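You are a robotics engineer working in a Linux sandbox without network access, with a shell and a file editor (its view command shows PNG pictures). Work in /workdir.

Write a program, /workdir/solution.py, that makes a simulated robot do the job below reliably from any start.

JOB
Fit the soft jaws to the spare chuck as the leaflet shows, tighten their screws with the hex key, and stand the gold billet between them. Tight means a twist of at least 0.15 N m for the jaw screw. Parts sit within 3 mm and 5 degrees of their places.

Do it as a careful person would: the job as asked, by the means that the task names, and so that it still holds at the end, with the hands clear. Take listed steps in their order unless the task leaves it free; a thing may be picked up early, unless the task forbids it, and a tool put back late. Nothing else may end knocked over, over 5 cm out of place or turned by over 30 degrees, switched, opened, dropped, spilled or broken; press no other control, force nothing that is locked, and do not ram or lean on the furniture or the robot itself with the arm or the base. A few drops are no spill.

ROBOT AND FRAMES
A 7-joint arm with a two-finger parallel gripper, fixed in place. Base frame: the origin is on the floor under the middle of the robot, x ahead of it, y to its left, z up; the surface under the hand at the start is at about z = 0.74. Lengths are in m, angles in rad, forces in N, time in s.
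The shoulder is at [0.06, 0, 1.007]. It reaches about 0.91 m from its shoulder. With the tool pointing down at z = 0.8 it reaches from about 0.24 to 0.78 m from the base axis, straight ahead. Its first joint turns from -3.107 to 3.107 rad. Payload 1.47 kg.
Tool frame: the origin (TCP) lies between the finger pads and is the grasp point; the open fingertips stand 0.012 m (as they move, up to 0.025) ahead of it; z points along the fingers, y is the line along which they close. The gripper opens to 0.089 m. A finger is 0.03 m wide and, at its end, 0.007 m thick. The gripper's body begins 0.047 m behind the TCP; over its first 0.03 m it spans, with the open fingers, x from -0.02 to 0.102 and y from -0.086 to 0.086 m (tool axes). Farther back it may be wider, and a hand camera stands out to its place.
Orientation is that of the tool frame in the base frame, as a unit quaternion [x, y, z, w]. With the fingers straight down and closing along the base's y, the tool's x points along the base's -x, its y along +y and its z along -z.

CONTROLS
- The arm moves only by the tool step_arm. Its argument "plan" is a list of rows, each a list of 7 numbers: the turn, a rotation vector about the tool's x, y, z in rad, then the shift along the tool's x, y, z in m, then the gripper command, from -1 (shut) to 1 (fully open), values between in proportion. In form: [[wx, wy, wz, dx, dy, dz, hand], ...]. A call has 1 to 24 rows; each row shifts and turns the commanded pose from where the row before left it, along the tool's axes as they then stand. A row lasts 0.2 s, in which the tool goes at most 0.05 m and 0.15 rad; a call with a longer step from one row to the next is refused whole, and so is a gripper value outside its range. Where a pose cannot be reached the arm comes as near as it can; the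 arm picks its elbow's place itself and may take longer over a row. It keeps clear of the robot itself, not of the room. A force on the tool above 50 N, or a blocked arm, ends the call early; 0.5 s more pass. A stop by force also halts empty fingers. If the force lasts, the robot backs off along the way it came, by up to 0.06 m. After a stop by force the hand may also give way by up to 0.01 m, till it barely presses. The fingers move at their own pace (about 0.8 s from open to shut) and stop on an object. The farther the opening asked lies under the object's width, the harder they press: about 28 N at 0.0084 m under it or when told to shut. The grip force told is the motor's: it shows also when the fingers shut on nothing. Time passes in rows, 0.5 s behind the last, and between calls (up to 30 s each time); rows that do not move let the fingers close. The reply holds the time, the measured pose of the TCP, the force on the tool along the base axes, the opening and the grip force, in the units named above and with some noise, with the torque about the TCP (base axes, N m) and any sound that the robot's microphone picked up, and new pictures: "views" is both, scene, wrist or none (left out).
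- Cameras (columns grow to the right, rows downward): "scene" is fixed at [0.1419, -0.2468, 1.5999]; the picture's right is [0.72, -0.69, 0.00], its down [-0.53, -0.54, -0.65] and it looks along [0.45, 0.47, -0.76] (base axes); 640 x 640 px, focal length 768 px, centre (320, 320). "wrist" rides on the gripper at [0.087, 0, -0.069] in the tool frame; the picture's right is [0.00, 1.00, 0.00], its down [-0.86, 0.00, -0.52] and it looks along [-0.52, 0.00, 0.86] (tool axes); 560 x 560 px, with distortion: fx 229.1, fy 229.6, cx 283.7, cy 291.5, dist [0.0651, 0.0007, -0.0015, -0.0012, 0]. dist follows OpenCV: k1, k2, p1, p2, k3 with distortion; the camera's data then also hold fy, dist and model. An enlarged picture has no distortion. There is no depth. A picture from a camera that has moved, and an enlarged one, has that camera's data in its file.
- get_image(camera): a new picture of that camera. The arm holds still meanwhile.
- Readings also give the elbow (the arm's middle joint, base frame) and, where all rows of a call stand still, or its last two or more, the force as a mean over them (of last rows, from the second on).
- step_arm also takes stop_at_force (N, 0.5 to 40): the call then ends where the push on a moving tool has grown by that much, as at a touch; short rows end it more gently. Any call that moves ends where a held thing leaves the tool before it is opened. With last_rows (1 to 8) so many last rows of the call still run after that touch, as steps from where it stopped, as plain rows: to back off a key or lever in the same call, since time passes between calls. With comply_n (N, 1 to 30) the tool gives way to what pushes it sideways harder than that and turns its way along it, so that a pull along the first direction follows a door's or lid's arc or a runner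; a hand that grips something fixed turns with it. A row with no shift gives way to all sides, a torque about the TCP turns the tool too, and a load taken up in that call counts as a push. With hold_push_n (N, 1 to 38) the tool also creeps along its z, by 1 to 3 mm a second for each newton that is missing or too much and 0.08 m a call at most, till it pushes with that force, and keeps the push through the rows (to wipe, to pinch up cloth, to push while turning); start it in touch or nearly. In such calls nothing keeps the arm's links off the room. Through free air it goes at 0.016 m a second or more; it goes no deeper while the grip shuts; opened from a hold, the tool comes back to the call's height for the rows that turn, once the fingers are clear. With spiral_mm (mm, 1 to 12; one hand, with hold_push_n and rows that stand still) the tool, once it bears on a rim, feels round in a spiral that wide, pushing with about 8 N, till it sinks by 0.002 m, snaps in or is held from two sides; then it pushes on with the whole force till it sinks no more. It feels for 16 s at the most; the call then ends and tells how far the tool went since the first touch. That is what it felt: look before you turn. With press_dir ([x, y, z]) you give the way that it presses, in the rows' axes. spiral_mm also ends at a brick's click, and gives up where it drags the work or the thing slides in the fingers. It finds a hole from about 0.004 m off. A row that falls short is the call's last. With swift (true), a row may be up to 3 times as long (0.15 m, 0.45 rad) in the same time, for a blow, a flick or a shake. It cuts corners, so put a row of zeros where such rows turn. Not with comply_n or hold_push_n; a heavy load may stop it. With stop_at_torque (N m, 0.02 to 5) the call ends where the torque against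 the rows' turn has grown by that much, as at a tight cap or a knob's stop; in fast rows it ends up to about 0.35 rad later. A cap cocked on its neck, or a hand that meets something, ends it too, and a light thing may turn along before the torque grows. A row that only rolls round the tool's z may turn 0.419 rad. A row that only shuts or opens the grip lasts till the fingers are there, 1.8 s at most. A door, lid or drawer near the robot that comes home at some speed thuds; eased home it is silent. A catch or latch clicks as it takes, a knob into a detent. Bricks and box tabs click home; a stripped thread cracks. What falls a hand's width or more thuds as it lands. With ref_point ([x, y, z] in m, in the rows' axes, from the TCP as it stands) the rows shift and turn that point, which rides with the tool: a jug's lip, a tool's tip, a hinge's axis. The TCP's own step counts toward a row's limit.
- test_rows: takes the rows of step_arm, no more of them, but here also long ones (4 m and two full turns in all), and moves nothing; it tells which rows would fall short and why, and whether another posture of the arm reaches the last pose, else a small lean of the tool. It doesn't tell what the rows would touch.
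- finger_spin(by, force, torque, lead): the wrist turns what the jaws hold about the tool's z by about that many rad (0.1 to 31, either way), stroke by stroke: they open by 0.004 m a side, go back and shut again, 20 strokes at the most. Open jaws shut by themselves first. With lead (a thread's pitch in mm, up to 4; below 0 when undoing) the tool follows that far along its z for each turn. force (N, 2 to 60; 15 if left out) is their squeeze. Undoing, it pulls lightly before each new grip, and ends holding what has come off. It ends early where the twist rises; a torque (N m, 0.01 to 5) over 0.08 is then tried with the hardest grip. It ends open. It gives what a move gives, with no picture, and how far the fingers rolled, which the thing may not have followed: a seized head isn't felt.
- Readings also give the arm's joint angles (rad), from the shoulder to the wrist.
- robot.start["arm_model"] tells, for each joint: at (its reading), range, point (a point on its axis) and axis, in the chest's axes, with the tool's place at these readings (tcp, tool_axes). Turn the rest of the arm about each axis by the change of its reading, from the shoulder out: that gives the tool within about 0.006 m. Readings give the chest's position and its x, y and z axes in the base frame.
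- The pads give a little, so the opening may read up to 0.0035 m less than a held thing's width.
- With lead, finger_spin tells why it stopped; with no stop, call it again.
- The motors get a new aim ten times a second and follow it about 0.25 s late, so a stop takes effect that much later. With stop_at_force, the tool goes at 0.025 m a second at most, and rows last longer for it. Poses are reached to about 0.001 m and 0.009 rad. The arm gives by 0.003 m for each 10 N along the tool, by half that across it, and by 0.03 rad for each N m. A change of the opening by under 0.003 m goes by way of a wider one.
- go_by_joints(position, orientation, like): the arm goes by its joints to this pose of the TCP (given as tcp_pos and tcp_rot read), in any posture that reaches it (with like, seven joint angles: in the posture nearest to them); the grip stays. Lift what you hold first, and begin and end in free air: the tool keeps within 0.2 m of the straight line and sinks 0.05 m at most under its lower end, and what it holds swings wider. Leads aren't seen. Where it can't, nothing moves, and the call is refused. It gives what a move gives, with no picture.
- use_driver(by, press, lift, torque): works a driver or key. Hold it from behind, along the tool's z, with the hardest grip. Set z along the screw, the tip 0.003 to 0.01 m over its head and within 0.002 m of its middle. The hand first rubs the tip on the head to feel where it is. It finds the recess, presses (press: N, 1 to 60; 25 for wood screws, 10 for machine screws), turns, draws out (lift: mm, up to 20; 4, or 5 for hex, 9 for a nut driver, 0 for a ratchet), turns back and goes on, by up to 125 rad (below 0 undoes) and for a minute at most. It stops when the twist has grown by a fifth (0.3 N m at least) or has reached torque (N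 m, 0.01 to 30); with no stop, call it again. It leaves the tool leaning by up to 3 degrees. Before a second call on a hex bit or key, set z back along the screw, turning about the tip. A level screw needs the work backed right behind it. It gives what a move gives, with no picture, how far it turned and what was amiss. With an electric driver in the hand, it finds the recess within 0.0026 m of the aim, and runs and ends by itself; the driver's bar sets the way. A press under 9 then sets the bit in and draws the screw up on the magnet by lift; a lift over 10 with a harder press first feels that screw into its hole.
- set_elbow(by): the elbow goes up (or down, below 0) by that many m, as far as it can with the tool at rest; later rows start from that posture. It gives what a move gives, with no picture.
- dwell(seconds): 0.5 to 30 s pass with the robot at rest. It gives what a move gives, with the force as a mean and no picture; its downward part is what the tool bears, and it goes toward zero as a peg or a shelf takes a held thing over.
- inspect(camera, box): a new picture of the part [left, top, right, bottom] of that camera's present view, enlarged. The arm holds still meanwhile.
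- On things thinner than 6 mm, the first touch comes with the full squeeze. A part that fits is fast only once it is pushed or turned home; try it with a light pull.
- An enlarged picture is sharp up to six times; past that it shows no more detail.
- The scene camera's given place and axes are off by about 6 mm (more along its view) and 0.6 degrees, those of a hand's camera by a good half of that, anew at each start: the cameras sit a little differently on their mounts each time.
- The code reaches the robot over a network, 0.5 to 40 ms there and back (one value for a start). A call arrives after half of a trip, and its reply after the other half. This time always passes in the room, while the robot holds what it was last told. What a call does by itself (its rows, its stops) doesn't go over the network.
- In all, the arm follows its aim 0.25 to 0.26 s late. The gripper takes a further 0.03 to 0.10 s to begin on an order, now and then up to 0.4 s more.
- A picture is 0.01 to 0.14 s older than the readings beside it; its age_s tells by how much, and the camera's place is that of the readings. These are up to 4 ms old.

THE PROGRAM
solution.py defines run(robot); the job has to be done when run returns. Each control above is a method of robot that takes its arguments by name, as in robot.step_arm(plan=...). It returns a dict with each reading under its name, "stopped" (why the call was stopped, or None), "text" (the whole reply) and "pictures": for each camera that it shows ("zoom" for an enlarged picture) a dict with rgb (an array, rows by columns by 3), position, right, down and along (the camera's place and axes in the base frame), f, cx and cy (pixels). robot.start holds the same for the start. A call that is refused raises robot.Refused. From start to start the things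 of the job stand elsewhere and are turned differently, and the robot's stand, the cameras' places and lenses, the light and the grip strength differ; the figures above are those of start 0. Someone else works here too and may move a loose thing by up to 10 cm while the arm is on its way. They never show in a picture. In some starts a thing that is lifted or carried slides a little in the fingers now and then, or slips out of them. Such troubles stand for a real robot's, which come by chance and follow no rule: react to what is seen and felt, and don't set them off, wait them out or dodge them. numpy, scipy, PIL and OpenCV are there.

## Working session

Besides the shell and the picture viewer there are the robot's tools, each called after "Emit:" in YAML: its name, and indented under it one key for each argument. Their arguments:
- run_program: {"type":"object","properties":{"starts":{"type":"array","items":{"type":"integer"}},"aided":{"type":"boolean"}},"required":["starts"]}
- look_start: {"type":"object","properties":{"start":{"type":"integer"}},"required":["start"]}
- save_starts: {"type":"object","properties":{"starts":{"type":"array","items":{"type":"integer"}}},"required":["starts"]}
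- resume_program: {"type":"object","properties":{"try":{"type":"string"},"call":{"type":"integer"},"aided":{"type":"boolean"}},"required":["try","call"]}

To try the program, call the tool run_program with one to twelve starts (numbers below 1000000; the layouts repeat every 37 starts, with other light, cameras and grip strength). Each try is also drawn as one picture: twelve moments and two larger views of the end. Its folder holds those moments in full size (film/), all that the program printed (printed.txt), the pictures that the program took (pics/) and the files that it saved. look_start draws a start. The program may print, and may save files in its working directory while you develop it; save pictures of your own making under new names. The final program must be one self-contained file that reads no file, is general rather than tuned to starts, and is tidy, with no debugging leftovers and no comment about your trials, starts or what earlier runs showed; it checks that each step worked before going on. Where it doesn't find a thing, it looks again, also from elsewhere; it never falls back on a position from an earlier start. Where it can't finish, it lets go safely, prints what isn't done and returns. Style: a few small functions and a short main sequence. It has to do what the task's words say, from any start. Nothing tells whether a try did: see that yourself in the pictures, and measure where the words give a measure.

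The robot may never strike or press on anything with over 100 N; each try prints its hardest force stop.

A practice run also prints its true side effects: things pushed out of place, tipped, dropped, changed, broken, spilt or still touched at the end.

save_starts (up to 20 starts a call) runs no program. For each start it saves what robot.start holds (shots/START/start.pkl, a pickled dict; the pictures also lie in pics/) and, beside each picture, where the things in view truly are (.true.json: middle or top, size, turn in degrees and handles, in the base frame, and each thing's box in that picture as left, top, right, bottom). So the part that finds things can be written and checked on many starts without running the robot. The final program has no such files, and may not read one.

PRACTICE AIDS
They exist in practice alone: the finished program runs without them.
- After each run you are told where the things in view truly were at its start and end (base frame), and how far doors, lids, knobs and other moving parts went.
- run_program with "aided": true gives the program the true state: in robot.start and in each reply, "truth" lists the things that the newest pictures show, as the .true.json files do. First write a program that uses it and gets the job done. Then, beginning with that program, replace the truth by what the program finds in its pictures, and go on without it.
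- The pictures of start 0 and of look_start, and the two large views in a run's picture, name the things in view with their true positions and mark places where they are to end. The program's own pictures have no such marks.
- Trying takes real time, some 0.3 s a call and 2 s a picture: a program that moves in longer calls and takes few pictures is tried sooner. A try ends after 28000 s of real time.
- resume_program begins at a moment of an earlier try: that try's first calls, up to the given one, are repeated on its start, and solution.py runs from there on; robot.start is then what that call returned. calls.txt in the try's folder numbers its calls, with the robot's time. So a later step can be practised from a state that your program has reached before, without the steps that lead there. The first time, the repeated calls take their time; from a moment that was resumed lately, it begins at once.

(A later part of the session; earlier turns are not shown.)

```bash
cd /workdir; cat src/f_find.py src/g_survey.py
```

```text
# ---------------------------------------------------------------- finding the chuck

def spot_chuck(view, height):
    """Where the chuck's pattern of dark jaws matches a picture best, and how well."""
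    grid = np.stack(np.meshgrid(*[np.arange(-0.9, 0.9, 0.002)] * 2, [height]), -1)[:, :, 0] + SHOULDER * [1, 1, 0]
    plan = sample(view.tint("dark"), view.project(grid))
    plan = np.nan_to_num(plan, nan=np.nanmedian(plan))
    x, y = np.meshgrid(*[np.arange(-30, 31) * 0.002] * 2)
    found = []
    for yaw in np.radians(np.arange(0, 120, 6)):
        dark = np.hypot(x, y) < 0.019
        for a in yaw + np.radians([0, 120, 240]):
            u, v = x * np.cos(a) + y * np.sin(a), y * np.cos(a) - x * np.sin(a)
            dark |= (u > 0.026) & (np.abs(v) < 0.015) | (np.hypot(u + 0.058, v) < 0.0075)
        match = cv2.matchTemplate(plan, cv2.GaussianBlur(dark.astype(np.float32), (0, 0), 1.2), cv2.TM_CCOEFF_NORMED)
        _, score, _, (column, row) = cv2.minMaxLoc(match)
        found.append((score, upright(*grid[row + 30, column + 30], yaw)))
    return max(found, key=lambda f: f[0])


def calibrate(views, chuck):
    """The chuck and the error of the camera's mount that fit these views together, and how well they do."""
    def mount_at(x):
        return screwed(x[:3], x[3:6])

    def misses(x):
        for view in views:
            view.pose = view.told @ mount_at(x)
        corners = chuck.moved(*x[6:]).corners()[::8]
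        return np.r_[np.ravel([view.project(corners) for view in views]) - np.ravel(seen), 5 * x / spread]

    spread = np.array([0.004] * 3 + [0.006] * 3 + [0.01] * 3 + [0.1])
    seen = [view.project(search([view], [chuck], 0.02, 0.002).corners()[::8]) for view in views]
    rough = least_squares(misses, np.zeros(10), x_scale=spread).x
    misses(rough)
    x, share = fit(views, lambda x: chuck.moved(*(rough + x)[6:]).shapes(), spread,
                   (0.003, 0.002, 0.001, 0.0005), lambda x: mount_at(rough + x))
    return chuck.moved(*(rough + x)[6:]), mount_at(rough + x), share


def study_chuck(arm, chuck):
    """Look at the chuck from several sides, and measure it and the camera's mount."""
    views = []
    for twist, tilt, distance, aside in ((0, 0.3, 0.3, 0), (-1.6, 0.2, 0.19, 0.08), (-1.6, 0.7, 0.19, 0),
                                         (-1.6, 0.1, 0.19, -0.06), (1.6, 0.1, 0.19, 0.06), (1.6, 0.7, 0.19, 0),
                                         (1.6, 0.2, 0.19, -0.08)):
        middle = chuck.pose[:3, 3]
        goal = arm.viewpoint(middle, pointing_down(bearing_of(middle) + twist, tilt), distance) @ frame([0, aside, 0])
        arm.follow(sweep([arm.polar(), to_polar(goal[None])[0]]))
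        views.append(arm.look_at(chuck.corners(), 0.01 if views else 0.04))
        if len(views) == 1:
            chuck = search(views, [chuck.moved(0, 0, 0, yaw) for yaw in np.arange(-0.15, 0.16, 0.03)], 0.03, 0.002)
    chuck, arm.mount, share = calibrate(views, chuck)
    return chuck, share


def tidy_posture(arm, bearing):
    """Draw the hand in, high over the bench, and bring the arm into its plain elbow-up posture."""
    now = arm.polar()
    arm.follow(sweep([now, np.array([now[0], 0.42, 1.1, now[3], 0, 0]), np.array([bearing, 0.42, 1.1, 0, 0, 0])]))
    if abs(arm.joints[2]) > 0.5 or arm.askew():
        with suppress(arm.robot.Refused):
            arm.act("go_by_joints", position=arm.reply["tcp_pos"], orientation=arm.reply["tcp_rot"],
                    like=[float(bearing), -0.2, 0, 1.8, 0, 1.4, 0])


def find_chuck(arm):
    """The chuck, measured closely, or None. If the arm hides it from the scene camera, the arm moves aside."""
    picture = arm.robot.start["pictures"]["scene"]
    for aside in (1.0, -1.0, 0.0, -2.0, 0.0):
        score, pose = spot_chuck(View(picture), NOMINAL_FACE + 0.006)
        if score > 0.65:
            tidy_posture(arm, bearing_of(pose[:3, 3]))
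            chuck, share = study_chuck(arm, Thing(CHUCK, raised(pose, -0.006)))
            if share > 0.55:
                return chuck
        tidy_posture(arm, aside)
        picture = arm.robot.get_image(camera="scene")["pictures"]["scene"]


# ---------------------------------------------------------------- the bench

class Bench:
    """What is known of the bench. The chuck's x axis points away from the robot, towards the leaflet."""

    def __init__(self, chuck):
        away = bearing_of(chuck.pose[:3, 3])
        self.chuck = max((chuck.pose @ upright(yaw=k * 2 * np.pi / 3) for k in range(3)),
                         key=lambda pose: np.cos(heading(pose) - away))
        self.table = self.chuck[2, 3] + TABLE
        self.loose, self.fitted, self.tight, self.leaflet, self.snags = [], [], [], [], []
        self.handled, self.origin, self.key_yaw = set(), None, None
        self.fixed = [solid(self.chuck @ frame([0, 0, TABLE - 0.5]), [2, 2, 0.5]),
                      solid(self.chuck @ frame([0, 0, TABLE]), [0.091, 0.104, 0.013]),
                      *[solid(self.chuck @ frame([x, y, TABLE]), [0.008, 0.008, 0.020], rounded=True)
                        for x in (-0.076, 0.076) for y in (-0.088, 0.088)],
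                      solid(self.chuck @ frame([0, 0, TABLE]), [0.085, 0.085, -TABLE], rounded=True),
                      *Thing(CHUCK, self.chuck).solids()]

    def places(self, kind):
        """The places on the chuck that still lack a thing of this kind."""
        if kind not in PLACES:
            return []
        out, foot, sunk = PLACES[kind]
        places = [Thing(kind, self.chuck @ upright(yaw=k * 2 * np.pi / 3) @ frame([out, 0, foot]), sunk)
                  for k in range(STOCK[kind])]
        return [place for place in places
                if not any(thing.kind is kind and apart(thing.pose, place.pose)[0] < 0.02 for thing in self.fitted)]

    def missing(self, kind):
        return STOCK[kind] - sum(thing.kind is kind for thing in self.loose + self.fitted)

    def nearest(self, kind):
        """The loose things of a kind, the nearest first."""
        things = [thing for thing in self.loose if thing.kind is kind]
        if not things:
            raise Retry(f"no loose {kind.name} is to be seen")
        return sorted(things, key=lambda thing: norm(thing.middle() - SHOULDER))

    def holes(self, kind):
        """The floors of the holes in the stand of this kind."""
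        return [carry(stand.pose, [x, 0, HOLE_FLOOR]) for stand in self.loose if stand.kind is kind for x in kind.holes]

    def stand_of(self, thing):
        """The stand in which a thing is, or None."""
        stands = [stand for stand in self.loose if stand.kind.holes and thing.sunk]
        return next((stand for stand in stands if distances(thing.pose[:3, 3], stand.solids()).min() == 0), None)

    def bears(self, thing):
        """Whether a thing can rest like this: in a hole that takes it, or on something but not in it."""
        if thing.sunk:
            stand = self.stand_of(thing)
            return thing.pose[2, 3] > self.chuck[2, 3] or bool(stand and stand.kind is thing.kind.stand)
        skin = carry(thing.pose, thing.kind.skin)
        return distances(skin, self.solids()).min() < 0.005 and distances(thing.middle(), self.fixed).min() > 0

    def levels(self, thing):
        """The heights of the supports round a thing."""
        around = [thing.middle() + [x, y, 0] for x, y in product((-0.015, 0, 0.015), repeat=2)]
        plumbs = np.array([[[x, y, self.table + z] for z in np.arange(0.13, -0.001, -0.001)] for x, y, _ in around])
        inside = distances(plumbs, self.solids()).min(2) < 0.0002
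        return np.unique(plumbs[0, inside.argmax(1), 2])

    def solids(self, but=None):
        things = [thing for thing in self.loose + self.fitted if thing is not but]
        return self.fixed + self.leaflet + [s for thing in things for s in thing.solids()]

    def rivals(self, kind):
        """The known loose things whose room a thing of this kind cannot share."""
        return [thing for thing in self.loose if bool(thing.kind.holes) == bool(kind.holes)]

    def clearance(self, poses, points, margins, but=None, slack=0.0):
        """For each tool pose, how much room these points of the hand have to spare, up to 0.03 m."""
        solids, placed = self.solids(but), carry(poses, points)
        reach = norm(placed - placed.mean(0), axis=2).max(0) + margins + 0.03
        near = distances(placed.mean(0), solids, slack) < reach[:, None]
        solids = solids[:1] + [solids[k] for k in np.flatnonzero(near.any(0))]
        room = distances(placed[:, near.any(1)], solids, slack).min(2) - margins[near.any(1)]
        return room.min(1, initial=0.03)

    def ground(self, view, pixel, kind):
        """The height of the support that a pixel shows; None if it shows the leaflet or a rival of this kind."""
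        ray = np.linspace(view.point_at(pixel, self.table + 0.26), view.point_at(pixel, self.table - 0.0005), 261)
        rivals = [s for thing in self.rivals(kind) for s in thing.solids()]
        if distances(ray[:210 if kind in self.handled else None], self.leaflet).min() < 0.002:
            return None
        if rivals and distances(ray, rivals).min() < 0.002:
            return None
        supports = self.fixed + [s for thing in self.fitted for s in thing.solids()]
        return ray[np.argmax(distances(ray, supports).min(1) == 0), 2] + 0.0005


def find_leaflet(bench, views):
    """The leaflet's leaning face as an obstacle."""
    guess = Thing(LEAFLET, bench.chuck @ frame([0.15, 0, TABLE]))
    found = search(views[1:2], [guess.moved(0, 0, 0, yaw) for yaw in np.arange(-0.5, 0.5, 0.04)], 0.17, 0.006)
    found, _ = refine(views, found, (0.008, 0.003))
    return solid(found.pose @ screwed(rotation=[0, 0.558, 0]) @ frame([0.08, 0, 0.156]), [0.082, 0.213, 0.158])


def glow(view, kind, table):
    """How much the tint of this kind stands out round each pixel, at about its size, and that size in pixels."""
    corners, tint = kind.parts[0]
    size = np.sqrt(np.prod(np.sort(np.ptp(corners, axis=0))[1:])) / view.grain(view.point_at(view.centre, table))
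    image = np.nan_to_num(view.tint(tint) - np.nanmedian(view.tint(tint)))
    image = np.clip(image, 0, 0.4) if kind.holes else image
    return cv2.GaussianBlur(image, (0, 0), 0.35 * size) - cv2.GaussianBlur(image, (0, 0), 1.0 * size), size


def blobs(image, size):
    """The peaks of a glow, the highest first."""
    peaks = np.argwhere((image == cv2.dilate(image, np.ones((int(size) | 1,) * 2))) & (image > 0.05))
    return [peak[::-1] + 0.5 for peak in sorted(peaks, key=lambda peak: -image[tuple(peak)])]


def sightings(bench, views, kind):
    """View, pixel and height of the support for each blob of this kind; a fallen thing may lie higher than it seems."""
    glows = [glow(view, kind, bench.table) for view in views]
    for view, own in zip(views, glows):
        grounds = [(pixel, bench.ground(view, pixel, kind)) for pixel in blobs(*own)]
        for pixel, z in [(pixel, z) for pixel, z in grounds if z and ways_to_lie(bench, kind, z)][:8]:
            yield view, pixel, z
            ray = np.linspace(view.point_at(pixel, z), view.point_at(pixel, bench.chuck[2, 3] + 0.17), 100)
            agreed = sum(np.nan_to_num(sample(image, other.project(ray)[None])[0]) for other, (image, _) in zip(views, glows))
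            level = ray[agreed.argmax(), 2] - np.ptp(kind.parts[0][0], axis=0).min() / 2
            if kind in bench.handled and level > z + 0.015 and agreed.max() > 1.3 * agreed[0]:
                yield view, pixel, level


def guesses(bench, views, kind, pixel, ground):
    """For each way that a thing of this kind may lie on this ground, its best match near a pixel of the first view."""
    for rotation in ways_to_lie(bench, kind, ground):
        thing, slender = resting(kind, [0, 0, ground], rotation), kind is SCREW and any(rotation)
        mark = thing.middle() if slender else thing.shapes()[0][0].mean(0)
        thing = Thing(kind, frame(-mark) @ thing.pose, thing.sunk)
        size = 1.3 * kind.height if slender else np.ptp(kind.parts[0][0], axis=0).max()
        turns = 1 if any(rotation) and kind is not KEY else kind.turns
        turned = [replace(thing, pose=upright(*views[0].point_at(pixel, mark[2]), yaw) @ thing.pose)
                  for yaw in (np.arange(0, 2 * np.pi / turns, 0.17) if turns else [0])]
        found = search(views, turned, 0.36 * size, min(0.06 * size, 0.002 if slender else 1))
        yield from [found, found.moved(0, 0, 0, np.pi)] if slender else [found]


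def ways_to_lie(bench, kind, ground):
    standing = [(0, 0, 0)] if ground < bench.table + 0.002 or (kind in bench.handled and not kind.stand) else []
    return standing + list(kind.falls if kind in bench.handled else ())


def shows(views, thing, allowance=0.0):
    return contrasts(views, thing).max() + allowance > (0.8 if thing.kind is SCREW else 0.42 if thing.kind.holes else 0.62)


def spot(bench, views, kind):
    """The things of this kind in these views that lie clear of all things known so far, the clearest first.

    Of a kind that may have fallen, poor matches count too.
    """
    rough = [(view, guess) for view, pixel, z in sightings(bench, views, kind) for guess in guesses(bench, [view], kind, pixel, z)]
    rough.sort(key=lambda pair: -contrasts(pair[:1], pair[1], 0.003)[0])
    matches = [refine([view], guess, (0.003, 0.0015))[0] for view, guess in rough[:32]]
    things = []
    for thing in sorted(matches, key=lambda thing: -np.maximum(contrasts(views, thing) - 0.3, 0).sum()):
        taken = [s for other in bench.rivals(kind) + bench.fitted + things for s in other.solids()]
        free = not taken or distances(thing.middle(), taken).min() > 0.005
        if free and (shows(views, thing, 0.3) if kind in bench.handled else shows(views, thing) and bench.bears(thing)):
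            things.append(thing)
    return things


def close_views(arm, bench, thing):
    """Close pictures of a thing from two sides, with a free line of sight as far as there is one."""
    def hidden(pose):
        eye = carry(pose, arm.camera[:3, 3])
        return distances(np.linspace(eye, middle + 0.1 * (eye - middle), 50), bench.solids()).min() < 0.004

    middle, views = thing.middle(), []
    for side in (1, -1):
        poses = [arm.viewpoint(middle, pointing_down(bearing_of(middle) + side * twist, tilt), distance)
                 for twist, tilt in ((1.4, 0.7), (0.8, 0.7), (2.0, 0.6), (1.4, 0.45), (0.4, 0.8), (0.5, 1.0), (0.7, -0.2))
                 for distance in (0.24, 0.32)]
        if visit(arm, bench, np.array(sorted(poses, key=hidden))):
            views.append(arm.look_at(thing.corners(), max(0.025, 0.45 * thing.kind.height)))
    return views


def make_out(bench, views, stray):
    """How a stray thing lies: in a place on the chuck, flat on a support or, if that matches clearly better, leaning."""
    kind, ground = stray.kind, bench.table if stray.sunk else stray.corners()[:, 2].min()
    mark = stray.shapes()[0][0].mean(0) if kind is not SCREW or stray.sunk else stray.middle()
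    options = [guess for view in views for guess in guesses(bench, [view], kind, view.project(mark), ground)]
    for level in bench.levels(stray):
        options += guesses(bench, views, kind, views[0].project(mark + [0, 0, level - ground]), level)
    options += [place for place in bench.places(kind) if norm(place.middle() - stray.middle()) < 0.03]
    options = [refine(views, option, (0.003, 0.0015, 0.0007))[0] for option in options]
    leaning = tumble(views, options)
    leaning = leaning.moved(0, 0, max(bench.table - leaning.corners()[:, 2].min(), 0))
    return max(filter(bench.bears, options + [leaning]), default=None,
               key=lambda thing: evidence(views, thing)[0] * (0.75 if thing is leaning else 1))


def track_down(arm, bench, kind, strays):
    """Look closely at these strays, one by one, till all things of their kind are known again."""
    def note(thing):
        places = [place for place in bench.places(kind) if sits(thing, place)]
        bench.fitted += places
        bench.loose += [] if places else [thing]

    doubtful = {}
    for stray in strays:
        views = bench.missing(kind) and close_views(arm, bench, stray)
        thing = views and make_out(bench, views, stray)
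        if views: DEBUG("examine", arm, stray, thing, views, bench)
        clarity = contrasts(views, thing).mean() if thing else 0
        if clarity > 0.72:
            note(thing.plain())
        elif clarity > 0.6:
            doubtful[clarity] = thing.plain()
    if doubtful and bench.missing(kind):
        note(doubtful[max(doubtful)])


def sits(thing, place):
    """Whether a thing is in a place, within 3 mm and 5 degrees."""
    turns = thing.kind.turns
    error = inv(place.pose) @ thing.pose
    return norm(error[:3, 3]) < 0.003 and error[2, 2] > np.cos(0.087) and np.cos(turns * heading(error)) >= np.cos(turns * 0.087)


def overviews(arm, bench, places):
    """Pictures from high over these places of the bench."""
    for x, y in places:
        point = carry(bench.chuck, [x, y, TABLE])
        ways = [(heading(bench.chuck), 0.35), *[(bearing_of(point), tilt) for tilt in (0.6, 0.85, 0, -0.3)]]
        if visit(arm, bench, np.array([arm.viewpoint(point, pointing_down(*way), 0.42) for way in ways])):
            yield arm.photograph([114, 5, 454, 345])


def survey(arm, bench):
    """Check the known things and find the others; where one stays missing, look from further places."""
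    views = []
    for places in ([(0, 0.24), (0, 0), (0.1, -0.28), (-0.06, -0.26)],
                   [(0.1, -0.4), (-0.2, -0.42), (-0.22, 0), (-0.2, 0.42), (0.1, 0.38), (0.13, 0.05)]):
        views += overviews(arm, bench, places)
        bench.leaflet = bench.leaflet or [find_leaflet(bench, views)]
        DEBUG("survey", arm, bench, views)
        bench.loose = [thing for thing in bench.loose if not thing.kind.holes and shows(views, thing)]
        for kind in filter(bench.missing, sorted(STOCK, key=lambda kind: kind in bench.handled)):
            if kind in bench.handled:
                dropped_in = [place for place in bench.places(kind) if shows(views, place, 0.1)]
                track_down(arm, bench, kind, dropped_in + spot(bench, views, kind)[:4])
            else:
                bench.loose += spot(bench, views, kind)[:bench.missing(kind)]
        if not any(map(bench.missing, STOCK)):
            return
```

```bash
cd /workdir; cat src/h_plan.py
```

```text
# ---------------------------------------------------------------- planning

HOVER = 0.048
SPARE = 0.010
DROP_IN = 0.009
THIN = 0.009              # a hold this thin lets the thing swing, so it won't do for aiming at a hole
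SMALL_TILTS, ALL_TILTS = np.radians([0, -10, 10, -20, 20]), np.radians(np.arange(-180, 180, 5))


@dataclass
class Plan:
    thing: Thing
    grasp: np.ndarray         # the tool in the thing's frame
    width: float
    goal: Thing


def laden(arm):
    """Points on the hand and its load, and how far each is to stay from other things."""
    points, margins = hand_shape(arm.gap, arm.gap)
    cargo = carry(arm.load.pose, arm.load.kind.skin) if arm.load else points[:0]
    return np.r_[points, cargo], np.r_[margins, np.zeros(len(cargo))]


def route(arm, bench, goal):
    """The lowest way to a tool pose that is within reach and keeps the hand and its load clear; empty if there is none."""
    start, end, ends = arm.polar(), to_polar(goal[None])[0], np.array([arm.aim, goal])
    needed = min(0.015, bench.clearance(ends, *laden(arm)).min() - 0.001)
    ways = [[start, end]]
    for rise, radius in product((0, 0.03, 0.06, 0.1, 0.15), (1, 0.62, 0.5)):
        z = min(max(start[2], end[2]) + rise, 1.15)
        ways.append([start, *[np.r_[p[0], min(p[1], radius), z, p[3:]] for p in (start, end)], end])
    for way in ways:
        path = sweep(way)
        if norm(wrists(path), axis=1).max() < REACH + 0.003 and bends(path).min() > min(0.2, bends(ends).min() - 0.1):
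            if bench.clearance(sweep(way, 0.3), *laden(arm)).min() >= needed:
                return path
    return []


def travel(arm, bench, goal):
    """Go to a tool pose; where the tool leans, the elbow is lifted now and then on the way."""
    arm.lift_elbow()
    path = route(arm, bench, goal)
    if not len(path):
        bench.snags.append(goal)
        raise Retry("there is no clear way")
    count = 8 if path[:, 2, 2].max() > -0.9 else 24
    for first in range(0, len(path), count):
        if not arm.follow(path[first:first + count]):
            raise Retry(arm.reply["stopped"] or "the arm fell short")
        arm.lift_elbow()


def withdraw(arm, bench):
    """Lift the hand clear of everything."""
    arm.move(raised(arm.aim, 0.03), 0.012)
    with suppress(Retry):
        travel(arm, bench, from_polar([heading(bench.chuck), 0.42, 1.1, 0, 0, 0]))
    tidy_posture(arm, heading(bench.chuck))


def visit(arm, bench, poses):
    """Go to the first of these tool poses that is easy to get to; False if there is none."""
    if arm.askew() and not arm.load:
        withdraw(arm, bench)
    for pose in poses[reachable(poses) & (bends(poses) > 0.3) & (bench.clearance(poses, *laden(arm)) > 0.015)][:3]:
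        with suppress(Retry):
            travel(arm, bench, pose)
            return True
    return False


def grasps(kind, hold, axes):
    """Grasps with these tool axes at many depths: the tool poses, the width held and how much the pads cover."""
    low, high = np.array(hold)
    spots = np.stack(np.meshgrid(*np.linspace(low, high, 17).T), -1).reshape(-1, 3)
    spots = (spots - (low + high) / 2) @ axes
    if kind.turns:
        width = np.ptp(spots[:, 1])
    else:
        width, spots = high[0] - low[0], spots[norm((spots @ axes.T)[:, :2], axis=1) < 0.3 * high[0]]
    options = list(product(np.linspace(-1, 1.5, 21) * spots[:, 2].max(), (0, -0.004, 0.004, -0.008, 0.008, -0.012, 0.012)))
    poses = [frame((low + high) / 2, axes) @ frame([side, 0, depth - fingertip(width)]) for depth, side in options]
    cover = [np.mean((np.abs(spots[:, 0] - side) <= 0.015) & (spots[:, 2] <= depth + 1e-6) & (spots[:, 2] > depth - 0.036))
             * (1 - 15 * abs(side)) * (1 + depth) for depth, side in options]
    return np.array(poses), width, np.array(cover) / max(cover)


def strain(pose):
    """How awkward a tool pose is."""
    _, _, _, twist, *lean = to_polar(pose[None])[0]
    if norm(lean) > 1.1 or abs(twist) > TWIST:
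        return np.inf
    cramp, stretch = 0.45 - bends(pose[None])[0], norm(wrists(raised(pose, HOVER)[None])) - REACH + 0.015
    return 1.5 * norm(lean) + 0.02 * twist ** 2 + 3 * max(cramp, 0) + 30 * np.clip(stretch, 0, 0.02)


def usable(bench, poses, width, but=None, slack=0.0):
    """Which of these tool poses can be reached from above, with room to open the fingers, and have not failed before."""
    good = reachable(poses) & reachable(frame([0, 0, HOVER]) @ poses)
    for snag in bench.snags:
        good &= (norm((poses - snag)[:, :2, 3], axis=1) > 0.02) | (norm((poses - snag)[:, :3, :3], axis=(1, 2)) > 0.2)
    if good.any():
        good[good] = bench.clearance(poses[good], *hand_shape(min(width + SPARE, OPEN), width), but, slack) > 0
    return good


def choose(bench, things, goals, tilts, least_cover=0.25):
    """The easiest way to take one of the things to one of the goals with a single grasp, or None."""
    kind, options, best, least = things[0].kind, [], None, np.inf
    for thing, (*hold, closings), tilt in product(things, kind.holds, tilts):
        for closing in closings:
            anchor = frame(np.mean(hold, 0), turn(closing) @ pointing_down(0, tilt))
            cost = strain(thing.pose @ anchor) + 0.8 * (kind.turns and closing not in ALONG_Y)
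            if cost < np.inf:
                options.append((cost, thing, hold, anchor))
    for cost, thing, hold, anchor in sorted(options, key=lambda option: option[0]):
        if cost > least:
            break
        poses, width, cover = grasps(kind, hold, anchor[:3, :3])
        good = cover >= least_cover
        good[good] = usable(bench, thing.pose @ poses[good], width)
        poses = poses[good]
        cover = cover[good] * np.where(usable(bench, thing.pose @ poses, width, thing, 0.003), 1, 0.3) if good.any() else []
        ends = [goal for goal in goals if good.any() and (width > THIN or not goal.sunk)]
        for extra, goal in sorted(((strain(goal.pose @ anchor) + 2 * cant(goal), goal) for goal in ends), key=lambda pair: pair[0]):
            if cost + extra - np.log(cover.max()) >= least:
                break
            both = cover * usable(bench, goal.pose @ poses, width, thing)
            if both.any() and cost + extra - np.log(both.max()) < least:
                best, least = Plan(thing, poses[both.argmax()], width, goal), cost + extra - np.log(both.max())
    return best


def cant(thing):
    """How far a thing is from lying flat on one of its sides."""
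    return np.arccos(min(np.abs(thing.pose[2, :3]).max(), 1))


def free_spot(bench, thing):
    """A place on the table near a thing, within easy reach and with room all round."""
    spots = carry(bench.chuck, [[x, y, TABLE] for x in np.arange(-0.18, 0.1, 0.02) for y in np.arange(-0.4, 0.41, 0.02)])
    room = distances(spots + [0, 0, 0.006], bench.solids(thing)[1:]).min(1)
    radius = norm((spots - SHOULDER)[:, :2], axis=1)
    return spots[np.argmax(10 * np.minimum(room, 0.1) - 5 * np.maximum(np.abs(radius - 0.56) - 0.08, 0)
                           - norm(spots - thing.middle(), axis=1))]


def variants(places):
    """The poses in which things at these places look the same."""
    return [replace(place, pose=place.pose @ upright(yaw=yaw)) for place in places
            for yaw in np.arange(0, 6.28, 2 * np.pi / (place.kind.turns or 12))]


def slots(bench, kind):
    """Lists of places, the better first, in the empty holes that take a thing of this kind."""
    def empty(stand):
        return [hole for hole in bench.holes(stand) if all(norm(hole - t.pose[:3, 3]) > 0.012 for t in bench.rivals(kind))]

    if kind is SCREW:
        yield variants([Thing(SCREW, raised(frame(hole), DROP_IN), RACK.height - HOLE_FLOOR - DROP_IN) for hole in empty(RACK)])
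    if kind is HEX_KEY:
        for stand, yaws in ((HOLDER, [0]), (RACK, np.arange(0, 6.28, np.pi / 6)), (HOLDER, np.arange(0, 6.28, np.pi / 6))):
            yield [Thing(HEX_KEY, upright(*hole, (bench.key_yaw or 0) + yaw), stand.height - HOLE_FLOOR, stand is RACK)
                   for hole in empty(stand) for yaw in yaws]


def stopovers(bench, thing):
    """Lists of places, the better first, where a thing can be put to be taken anew."""
    kind, spot = thing.kind, free_spot(bench, thing)
    yaws = bearing_of(spot) + np.radians([45, -45, 135, -135, 75, -75, 105, -105, 15, -15, 165, -165])
    yield from slots(bench, kind)
    if not kind.stand:
        cants = [(0, 0, 0)] + [(0.4, 0, 0), (-0.4, 0, 0), (0, 0.4, 0), (0, -0.4, 0)] * (not thing.stands_up())
        yield [resting(kind, spot, cant).moved(0, 0, 0, yaw) for cant in cants for yaw in yaws]
    if not thing.stands_up():
        lying = [resting(kind, spot, np.array(kind.falls[0]) * more) for more in (1, -1, 1.25, -1.25)]
        yield [t.moved(0, 0, 0, bearing_of(spot) + yaw - np.arctan2(-t.pose[1, 2], -t.pose[0, 2]))
               for t in lying for yaw in (0.9, -0.9, 1.3, -1.3)]
        lying = [resting(kind, spot, Rotation.from_matrix(thing.pose[:3, :3]).as_rotvec())] + lying
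        yield [t.moved(0, 0, 0, yaw) for t in lying for yaw in yaws]


def plan_stopover(bench, thing):
    """The way to the best place where a thing can be put to be taken anew, or None."""
    if choose(bench, [thing], [thing], ALL_TILTS):
        plans = (choose(bench, [thing], places, ALL_TILTS) for places in stopovers(bench, thing) if places)
        return next(filter(None, plans), None)


def drag_merit(bench, thing, shift):
    """How much room and ease of reach a thing has after sliding by a shift; -inf if it would run into something."""
    foot, end = thing.corners()[:, 2].min(), thing.middle() + shift
    walls = [(into, half, radius) for into, half, radius in bench.solids(thing)
             if inv(into)[2, 3] + np.abs(into[:3, 2]) @ half > foot + 0.004]
    room = distances(carry(thing.pose, thing.kind.skin) + np.linspace(0, shift, 12)[:, None], walls).min(2)
    freedom = np.minimum(room, 0.003).sum(1)
    if freedom.min() < freedom[0] - 0.002:
        return -np.inf
    falls = distances(np.r_[end[:2], foot], bench.solids(thing)).min() > 0.015
    remote = max(abs(norm((end - SHOULDER)[:2]) - 0.52) - 0.12, 0)
    return 10 * min(room[-1].min(), 0.035) - 4 * remote - 0.5 * norm(shift) - 0.3 * falls


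def ridge(thing):
    """Points on top of a thing's chief parts: their middles first, then towards their ends."""
    for share, (corners, _) in product((0, 0.7, -0.7), thing.kind.parts[:2]):
        placed = carry(thing.pose, corners)
        spread = (placed - placed.mean(0))[:, :2]
        length = np.linalg.svd(spread)[2][0]
        yield np.r_[placed.mean(0)[:2] + share * length * (spread @ length).max(), placed[:, 2].max()]


def plan_drag(bench, thing):
    """A tool pose with the shut fingertips on top of a thing, and the best shift by which they can drag it, or None."""
    stances = [frame(axes=pointing_down(bearing_of(thing.middle()) + twist, tilt)) @ frame([0.015 * np.sign(tilt), 0, -fingertip(0)])
               for twist in np.arange(-2.4, 2.5, 0.4) for tilt in (0, 0.35, -0.35, 0.7, -0.7, 1.0)]
    touches = np.array([pose for top in ridge(thing) for pose in sorted(frame(top) @ stances, key=strain)])
    touches = touches[usable(bench, touches, -SPARE, thing)]
    shifts = [length * np.array([np.cos(a), np.sin(a), 0]) for a in np.arange(0, 6.28, np.pi / 12)
              for length in (0.015, 0.03, 0.05, 0.08, 0.14)]
    merits = np.array([drag_merit(bench, thing, shift) for shift in shifts])
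    for k in np.argsort(-merits)[:np.isfinite(merits).sum() if len(touches) else 0]:
        good = np.all([usable(bench, frame(share * shifts[k]) @ touches, -SPARE, thing) for share in (0.25, 0.5, 0.75, 1)], 0)
        if good.any():
            return touches[good][0], shifts[k]
```

```bash
cd /workdir; cat src/i_handle.py src/j_job.py
```

```text
# ---------------------------------------------------------------- handling

def relocate(arm, thing, span=0.008, least=0.45):
    """Look closely at a thing that should be here, and measure where it is."""
    view = arm.look_at(thing.corners(), span + 0.007)
    yaws = np.arange(-0.24, 0.25, 0.08) if thing.kind.turns else [0]
    found = search([view], [thing.moved(0, 0, 0, yaw) for yaw in yaws], span * (1 + thing.wobbly), 0.001)
    found, share = refine([view], found)
    DEBUG("relocate", arm, thing, found, share)
    if share < least:
        raise Retry(f"the {thing.kind.name} is not where it should be")
    return found


def feel_tip(arm, bench, key):
    """Measure how the hex key has slid and pitched in the fingers: stand it like this on a flat spot and look at its tip."""
    seat = key @ inv(held(arm))
    travel(arm, bench, raised(seat, 0.022))
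    if arm.move(raised(seat, -0.008), 0.005, stop_at_force=4):
        raise Retry("the hex key's tip met nothing")
    was = arm.pose @ held(arm)
    was = raised(was, key[2, 3] - was[2, 3])
    arm.load = Thing(HEX_KEY, inv(arm.pose) @ was)
    shaft, along = Thing(SHAFT, was), np.cross(arm.pose[:3, 1], [0, 0, 1])
    view = arm.look_at(shaft.corners()[:6], 0.025)
    found = search([view], [shaft.moved(*along * shift) for shift in np.arange(-0.014, 0.0141, 0.001)], 0.001, 0.001)
    DEBUG("relocate", arm, shaft, refine([view], found)[0], refine([view], found)[1])
    tip = refine([view], found)[0].pose[:3, 3]
    axis = carry(was, HEX_KEY.parts[0][0].mean(0)) - tip
    arm.load = Thing(HEX_KEY, inv(arm.pose) @ frame(tip, turn(np.cross(was[:3, 2], axis / norm(axis))) @ was[:3, :3]))
    DEBUG("tip", arm, was, arm.pose @ arm.load.pose)
    arm.move(raised(arm.aim, 0.022), 0.012)


def held(arm):
    """The load in tool terms, if it is still there."""
    if not arm.load:
        raise Retry("the hand has lost its load")
    return arm.load.pose


def backed(pose, height):
    """A tool pose drawn back as near to straight up as the flat of the fingers allows."""
    return frame(height * (np.array([0, 0, 1]) - pose[2, 1] * pose[:3, 1])) @ pose


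def pick(arm, bench, plan):
    """Take a thing up."""
    kind = plan.thing.kind
    arm.grip(plan.width + SPARE)
    if arm.askew():
        withdraw(arm, bench)
    travel(arm, bench, backed(plan.thing.pose @ plan.grasp, HOVER))
    bench.loose.remove(plan.thing)
    bench.handled.add(kind)
    bench.origin = relocate(arm, plan.thing)
    goal = bench.origin.pose @ plan.grasp
    arm.move(backed(goal, HOVER))
    bench.snags.append(goal)
    if not arm.move(backed(goal, 0.001), stop_at_force=5) or not arm.settle(goal):
        raise Retry(f"the fingers met something on the way to the {kind.name}")
    miss = inv(arm.pose) @ goal
    arm.grip(0)
    DEBUG("grip", arm, plan)
    if not -0.004 < arm.gap - plan.width < 0.002:
        arm.grip(max(arm.gap, plan.width) + SPARE)
        raise Retry(f"the fingers did not close on the {kind.name}")
    bench.snags.pop()
    pitch = Rotation.from_matrix(miss[:3, :3]).as_rotvec() * [0, 1, 0]
    arm.load = Thing(kind, screwed(miss[:3, 3] * [1, 0, 1], pitch) @ inv(plan.grasp))
    if kind is HEX_KEY and bench.key_yaw is None:
        bench.key_yaw = heading(bench.origin.pose)
    lift = np.array(line(arm.aim, raised(goal, max(HOVER, plan.thing.sunk + 0.042)), 0.012))
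    if not arm.follow(lift[norm(wrists(lift), axis=1) < REACH + 0.003]) or not arm.load:
        raise Retry(f"the {kind.name} did not come up")


def lower(arm, seat, depth):
    """Lower the load into a seat of this depth, feeling for the seat if it catches; True if it went in."""
    def short():
        return arm.pose[2, 3] - seat[2, 3]

    slack = min(0.65 * depth, 0.008) if depth else 0.012
    if arm.move(raised(seat, depth + 0.005), stop_at_force=5):
        arm.settle(raised(seat, depth + 0.004))
        arm.move(raised(arm.aim, -depth - 0.008), 0.002, stop_at_force=5)
    DEBUG("lowered", arm, seat)
    for width in (3, 6):
        if depth and arm.load and short() > slack:
            arm.act("step_arm", plan=[[0, 0, 0, 0, 0, 0, arm.hand]] * 10, hold_push_n=8, spiral_mm=width,
                    press_dir=(-arm.pose[2, :3]).tolist())
            DEBUG("spiral", arm, seat)
    return arm.load and short() < slack


def aim_at_hole(arm, bench, goal, stand):
    """Look past the load at the stand of a place; returns the place as it then is."""
    axes = (goal.pose @ inv(held(arm)))[:3, :3]
    if not visit(arm, bench, np.array([arm.viewpoint(stand.middle(), axes, d) for d in np.arange(0.18, 0.4, 0.02)])):
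        travel(arm, bench, raised(goal.pose @ inv(held(arm)), HOVER))
    bench.loose.remove(stand)
    try:
        found = relocate(arm, stand, least=0.6)
    except Retry:
        bench.loose += spot(bench, [arm.look_at(stand.corners(), 0.11)], stand.kind)[:1]
        raise
    bench.loose.append(found)
    goal = replace(goal, pose=frame(carry(found.pose @ inv(stand.pose), goal.pose[:3, 3]), goal.pose[:3, :3]))
    sight = np.linspace(arm.camera[:3, 3], held(arm)[:3, 3], 100)
    if goal.kind is HEX_KEY and distances(sight, arm.load.solids())[:, 0].min() > 0.001:
        aside = min(0.015 * axes[:, 1], -0.015 * axes[:, 1], key=lambda shift: shift @ (goal.middle() - SHOULDER))
        feel_tip(arm, bench, frame(aside + [0, 0, goal.sunk]) @ goal.pose)
    return goal


def put(arm, bench, goal):
    """Carry the load to a place, seat it there and let go; returns it as it is then seen."""
    if bench.stand_of(goal):
        goal = aim_at_hole(arm, bench, goal, bench.stand_of(goal))
    seat = goal.pose @ inv(held(arm))
    travel(arm, bench, raised(seat, min(goal.sunk + 0.02, HOVER)))
    seated = lower(arm, seat, goal.sunk)
    if seated:
        arm.grip(arm.gap + SPARE)
    arm.move(raised(arm.aim, HOVER - max(arm.aim[2, 3] - seat[2, 3], 0)), 0.012)
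    if not seated:
        raise Retry(f"the {goal.kind.name} did not go into its place")
    return relocate(arm, settled(bench, goal))


def settled(bench, thing):
    """How a thing that is let go like this comes to rest."""
    if thing.kind is SCREW and 0 < thing.sunk < 0.02:
        return Thing(SCREW, raised(thing.pose, -DROP_IN), thing.sunk + DROP_IN)
    if cant(thing) < 0.2:
        return thing
    axis = np.abs(thing.pose[2, :3]).argmax()
    hinge = np.cross(thing.pose[:3, axis] * np.sign(thing.pose[2, axis]), [0, 0, 1])
    edge = thing.corners()[thing.corners()[:, 2].argmin()]
    return Thing(thing.kind, screwed(edge, hinge * cant(thing) / norm(hinge)) @ frame(-edge) @ thing.pose)


def havens(arm, bench):
    """The best place for the load in a stand, where it came from, and on a free spot of the table, as far as there is one."""
    load = Thing(arm.load.kind, arm.pose @ arm.load.pose)
    anywhere = resting(load.kind, free_spot(bench, load), Rotation.from_matrix(load.pose[:3, :3]).as_rotvec())
    for places in [*(slots(bench, load.kind) if arm.gap > THIN else ()), [bench.origin] * (not bench.origin.sunk),
                   [anywhere.moved(0, 0, 0, yaw) for yaw in np.arange(0, 6.28, 0.5)]]:
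        seats = {place: place.pose @ inv(arm.load.pose) for place in places}
        places = [place for place in places if strain(seats[place]) < np.inf and usable(bench, seats[place][None], arm.gap)[0]]
        if places:
            yield min(places, key=lambda place: strain(seats[place]))


def put_down(arm, bench):
    """Free the hand, with two tries at each place."""
    for attempt in range(8):
        for place in list(havens(arm, bench))[:attempt // 2 + 1][-1:]:
            try:
                return bench.loose.append(put(arm, bench, place))
            except Retry:
                if not arm.load:
                    raise
    raise Retry(f"there is no place to put the {arm.load.kind.name} down")


def drag(arm, bench, thing):
    """Press on a thing that the fingers cannot get round, drag it to a better place and see how it then lies."""
    plan = not thing.sunk and plan_drag(bench, thing)
    if not plan:
        bench.snags.clear()
        raise Retry(f"there is no way to take the {thing.kind.name}")
    touch, shift = plan
    arm.grip(0)
    travel(arm, bench, raised(touch, HOVER))
    bench.loose.remove(thing)
    bench.handled.add(thing.kind)
    bench.snags.append(touch)
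    if not arm.move(raised(touch, -0.010), 0.005, stop_at_force=3):
        row = [0, 0, 0, *(shift @ arm.aim[:3, :3] / 24).tolist(), arm.hand]
        arm.act("step_arm", plan=[row] * 24, hold_push_n=4, press_dir=(-arm.aim[2, :3]).tolist(), stop_at_force=15)
    DEBUG("dragged", arm, (shift * 1000).round(), ((arm.pose - touch)[:3, 3] * 1000).round(), f"tilt {np.degrees(np.arccos(-touch[2,2])):.0f}")
    arm.move(raised(arm.aim, HOVER), 0.012)
    track_down(arm, bench, thing.kind, [thing.moved(*shift * (0.5 if thing.kind is SCREW else 1))])


def take(arm, bench, kind, planner):
    """Take up a thing of this kind as the planner says; if it finds no way, first bring the thing to a handier place."""
    for _ in range(6):
        things = bench.nearest(kind)
        standing = [thing for thing in things if thing.stands_up()]
        plan = standing and planner(standing)
        if plan:
            pick(arm, bench, plan)
            return plan.goal
        plan = plan_stopover(bench, things[0])
        if plan:
            pick(arm, bench, plan)
            bench.loose.append(put(arm, bench, plan.goal))
        else:
            drag(arm, bench, things[0])
    raise Retry(f"the {kind.name} could not be taken up")


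# ---------------------------------------------------------------- the job

TORQUE = 0.3
STROKE = 5.2
DRIVER_DEPTH = 0.038
PATIENCE = 10


def fit_part(arm, bench, kind):
    """Bring one more thing of this kind to its place on the chuck."""
    place = take(arm, bench, kind, lambda things: choose(bench, things, variants(bench.places(kind)), SMALL_TILTS, 0.35))
    if not sits(put(arm, bench, place), place):
        raise Retry(f"the {kind.name} does not sit right")
    bench.fitted.append(place)


def plan_driver(bench, key):
    """A grasp on the hex key from straight behind, or None."""
    width, length = np.ptp(HEX_KEY.corners, axis=0)[1:]
    options = [frame([0, 0, length - DRIVER_DEPTH + fingertip(width)], pointing_down(yaw)) for yaw in (0, np.pi)]
    options = [grasp for grasp in options if usable(bench, (key.pose @ grasp)[None], width)[0]]
    return options and Plan(key, min(options, key=lambda grasp: strain(key.pose @ grasp)), width, key)


def wound_back(arm, point):
    """The hex key upright with its tip at a point, and the hand turned back for a stroke."""
    return upright(*point, heading(frame(axes=pointing_down(bearing_of(point) + STROKE / 2)) @ held(arm)))


def ready_driver(arm, bench):
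    """Have the hex key straight and deep in the hand, and know where its tip is."""
    spot = carry(bench.chuck @ upright(yaw=2 * np.pi / 3), [0.066, 0, JAW_TOP])
    for _ in range(3):
        if not arm.load:
            take(arm, bench, HEX_KEY, lambda keys: plan_driver(bench, keys[0]))
        feel_tip(arm, bench, wound_back(arm, spot))
        depth = HEX_KEY.height + fingertip(arm.gap) - held(arm)[2, 3]
        if abs(held(arm)[0, 2]) < 0.08 and depth > 0.018:
            return
        put_down(arm, bench)
    raise Retry("the hex key does not stay straight in the hand")


def twist_screw(arm, angle, step, torque):
    """Press on the hex key and turn it clockwise about its tip; True if the twist has grown by this torque."""
    count = round(angle / step)
    for first in range(0, count, 24):
        row = [*(-step * arm.aim[2, :3]).tolist(), 0, 0, 0, arm.hand]
        arm.act("step_arm", plan=[row] * min(count - first, 24), ref_point=held(arm)[:3, 3].tolist(),
                hold_push_n=6, stop_at_torque=torque)
        DEBUG("twist", arm)
        if arm.reply["stopped"]:
            return "torque" in arm.reply["stopped"]
    return False


def tighten(arm, bench, screw):
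    """Run a screw down with the hex key, stroke by stroke, until it is home and tight."""
    head = carry(screw.pose, [0, 0, SCREW.height])
    for _ in range(16):
        ready_driver(arm, bench)
        seat = wound_back(arm, head) @ inv(held(arm))
        travel(arm, bench, raised(seat, 0.012))
        arm.settle(raised(seat, 0.004))
        arm.move(raised(arm.aim, -0.022), 0.002, stop_at_force=4)
        DEBUG("head", arm, head)
        tight = twist_screw(arm, STROKE, 0.11, TORQUE)
        sunk = arm.pose[2, 3] - seat[2, 3]
        arm.move(raised(arm.aim, 0.012 - sunk), 0.004)
        if tight and sunk < SCREW_HOME - SCREW_LOOSE:
            bench.tight.append(screw)
            return
    raise Retry("a screw does not come tight")


def key_is_home(bench):
    return any(thing.kind is HEX_KEY and thing.sunk and not thing.wobbly for thing in bench.loose)


def stow_key(arm, bench):
    """Return the hex key to its holder, by way of the rack if the holder is too far for the hand as it holds the key."""
    if arm.load:
        put_down(arm, bench)
    if not key_is_home(bench):
        place = take(arm, bench, HEX_KEY, lambda keys: choose(bench, keys, next(slots(bench, HEX_KEY)), ALL_TILTS))
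        bench.loose.append(put(arm, bench, place))


def to_do(bench):
    """What is still to be done, in its order: words, step and arguments."""
    steps = [(f"fit a {kind.name}", fit_part, kind) for kind in (KEY, JAW, SCREW) for _ in bench.places(kind)]
    steps += [("tighten a screw", tighten, thing) for thing in bench.fitted if thing.kind is SCREW and thing not in bench.tight]
    steps += [("put the hex key back", stow_key)] * (not key_is_home(bench))
    return steps + [("stand the billet between the jaws", fit_part, BILLET)] * len(bench.places(BILLET))


def work(arm, bench):
    """Do the steps one by one; after a mishap, look over the bench anew and free the hand before going on."""
    mishaps, known = 0, False
    while to_do(bench) and mishaps < PATIENCE:
        try:
            if not known:
                if arm.load:
                    put_down(arm, bench)
                withdraw(arm, bench)
                survey(arm, bench)
                known = True
            else:
                _, step, *arguments = to_do(bench)[0]
                step(arm, bench, *arguments)
                mishaps = 0
        except (Retry, arm.robot.Refused) as mishap:
            print(f"{mishap}; looking again")
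            mishaps, known = mishaps + 1, False


def let_go(arm, bench):
    """Set down whatever is still held, as a last resort right under the hand, and lift the hand clear."""
    with suppress(Retry):
        if arm.load:
            put_down(arm, bench)
    if arm.load:
        arm.move(raised(arm.aim, -0.4), stop_at_force=4)
        arm.grip(arm.gap + SPARE)
    withdraw(arm, bench)


def run(robot):
    arm = Arm(robot)
    chuck = find_chuck(arm)
    if not chuck:
        print("Nothing is done: the chuck was not found.")
        return
    bench = Bench(chuck)
    work(arm, bench)
    let_go(arm, bench)
    print("Not done: " + ", ".join(words for words, *_ in to_do(bench)) if to_do(bench) else "Done.")
```

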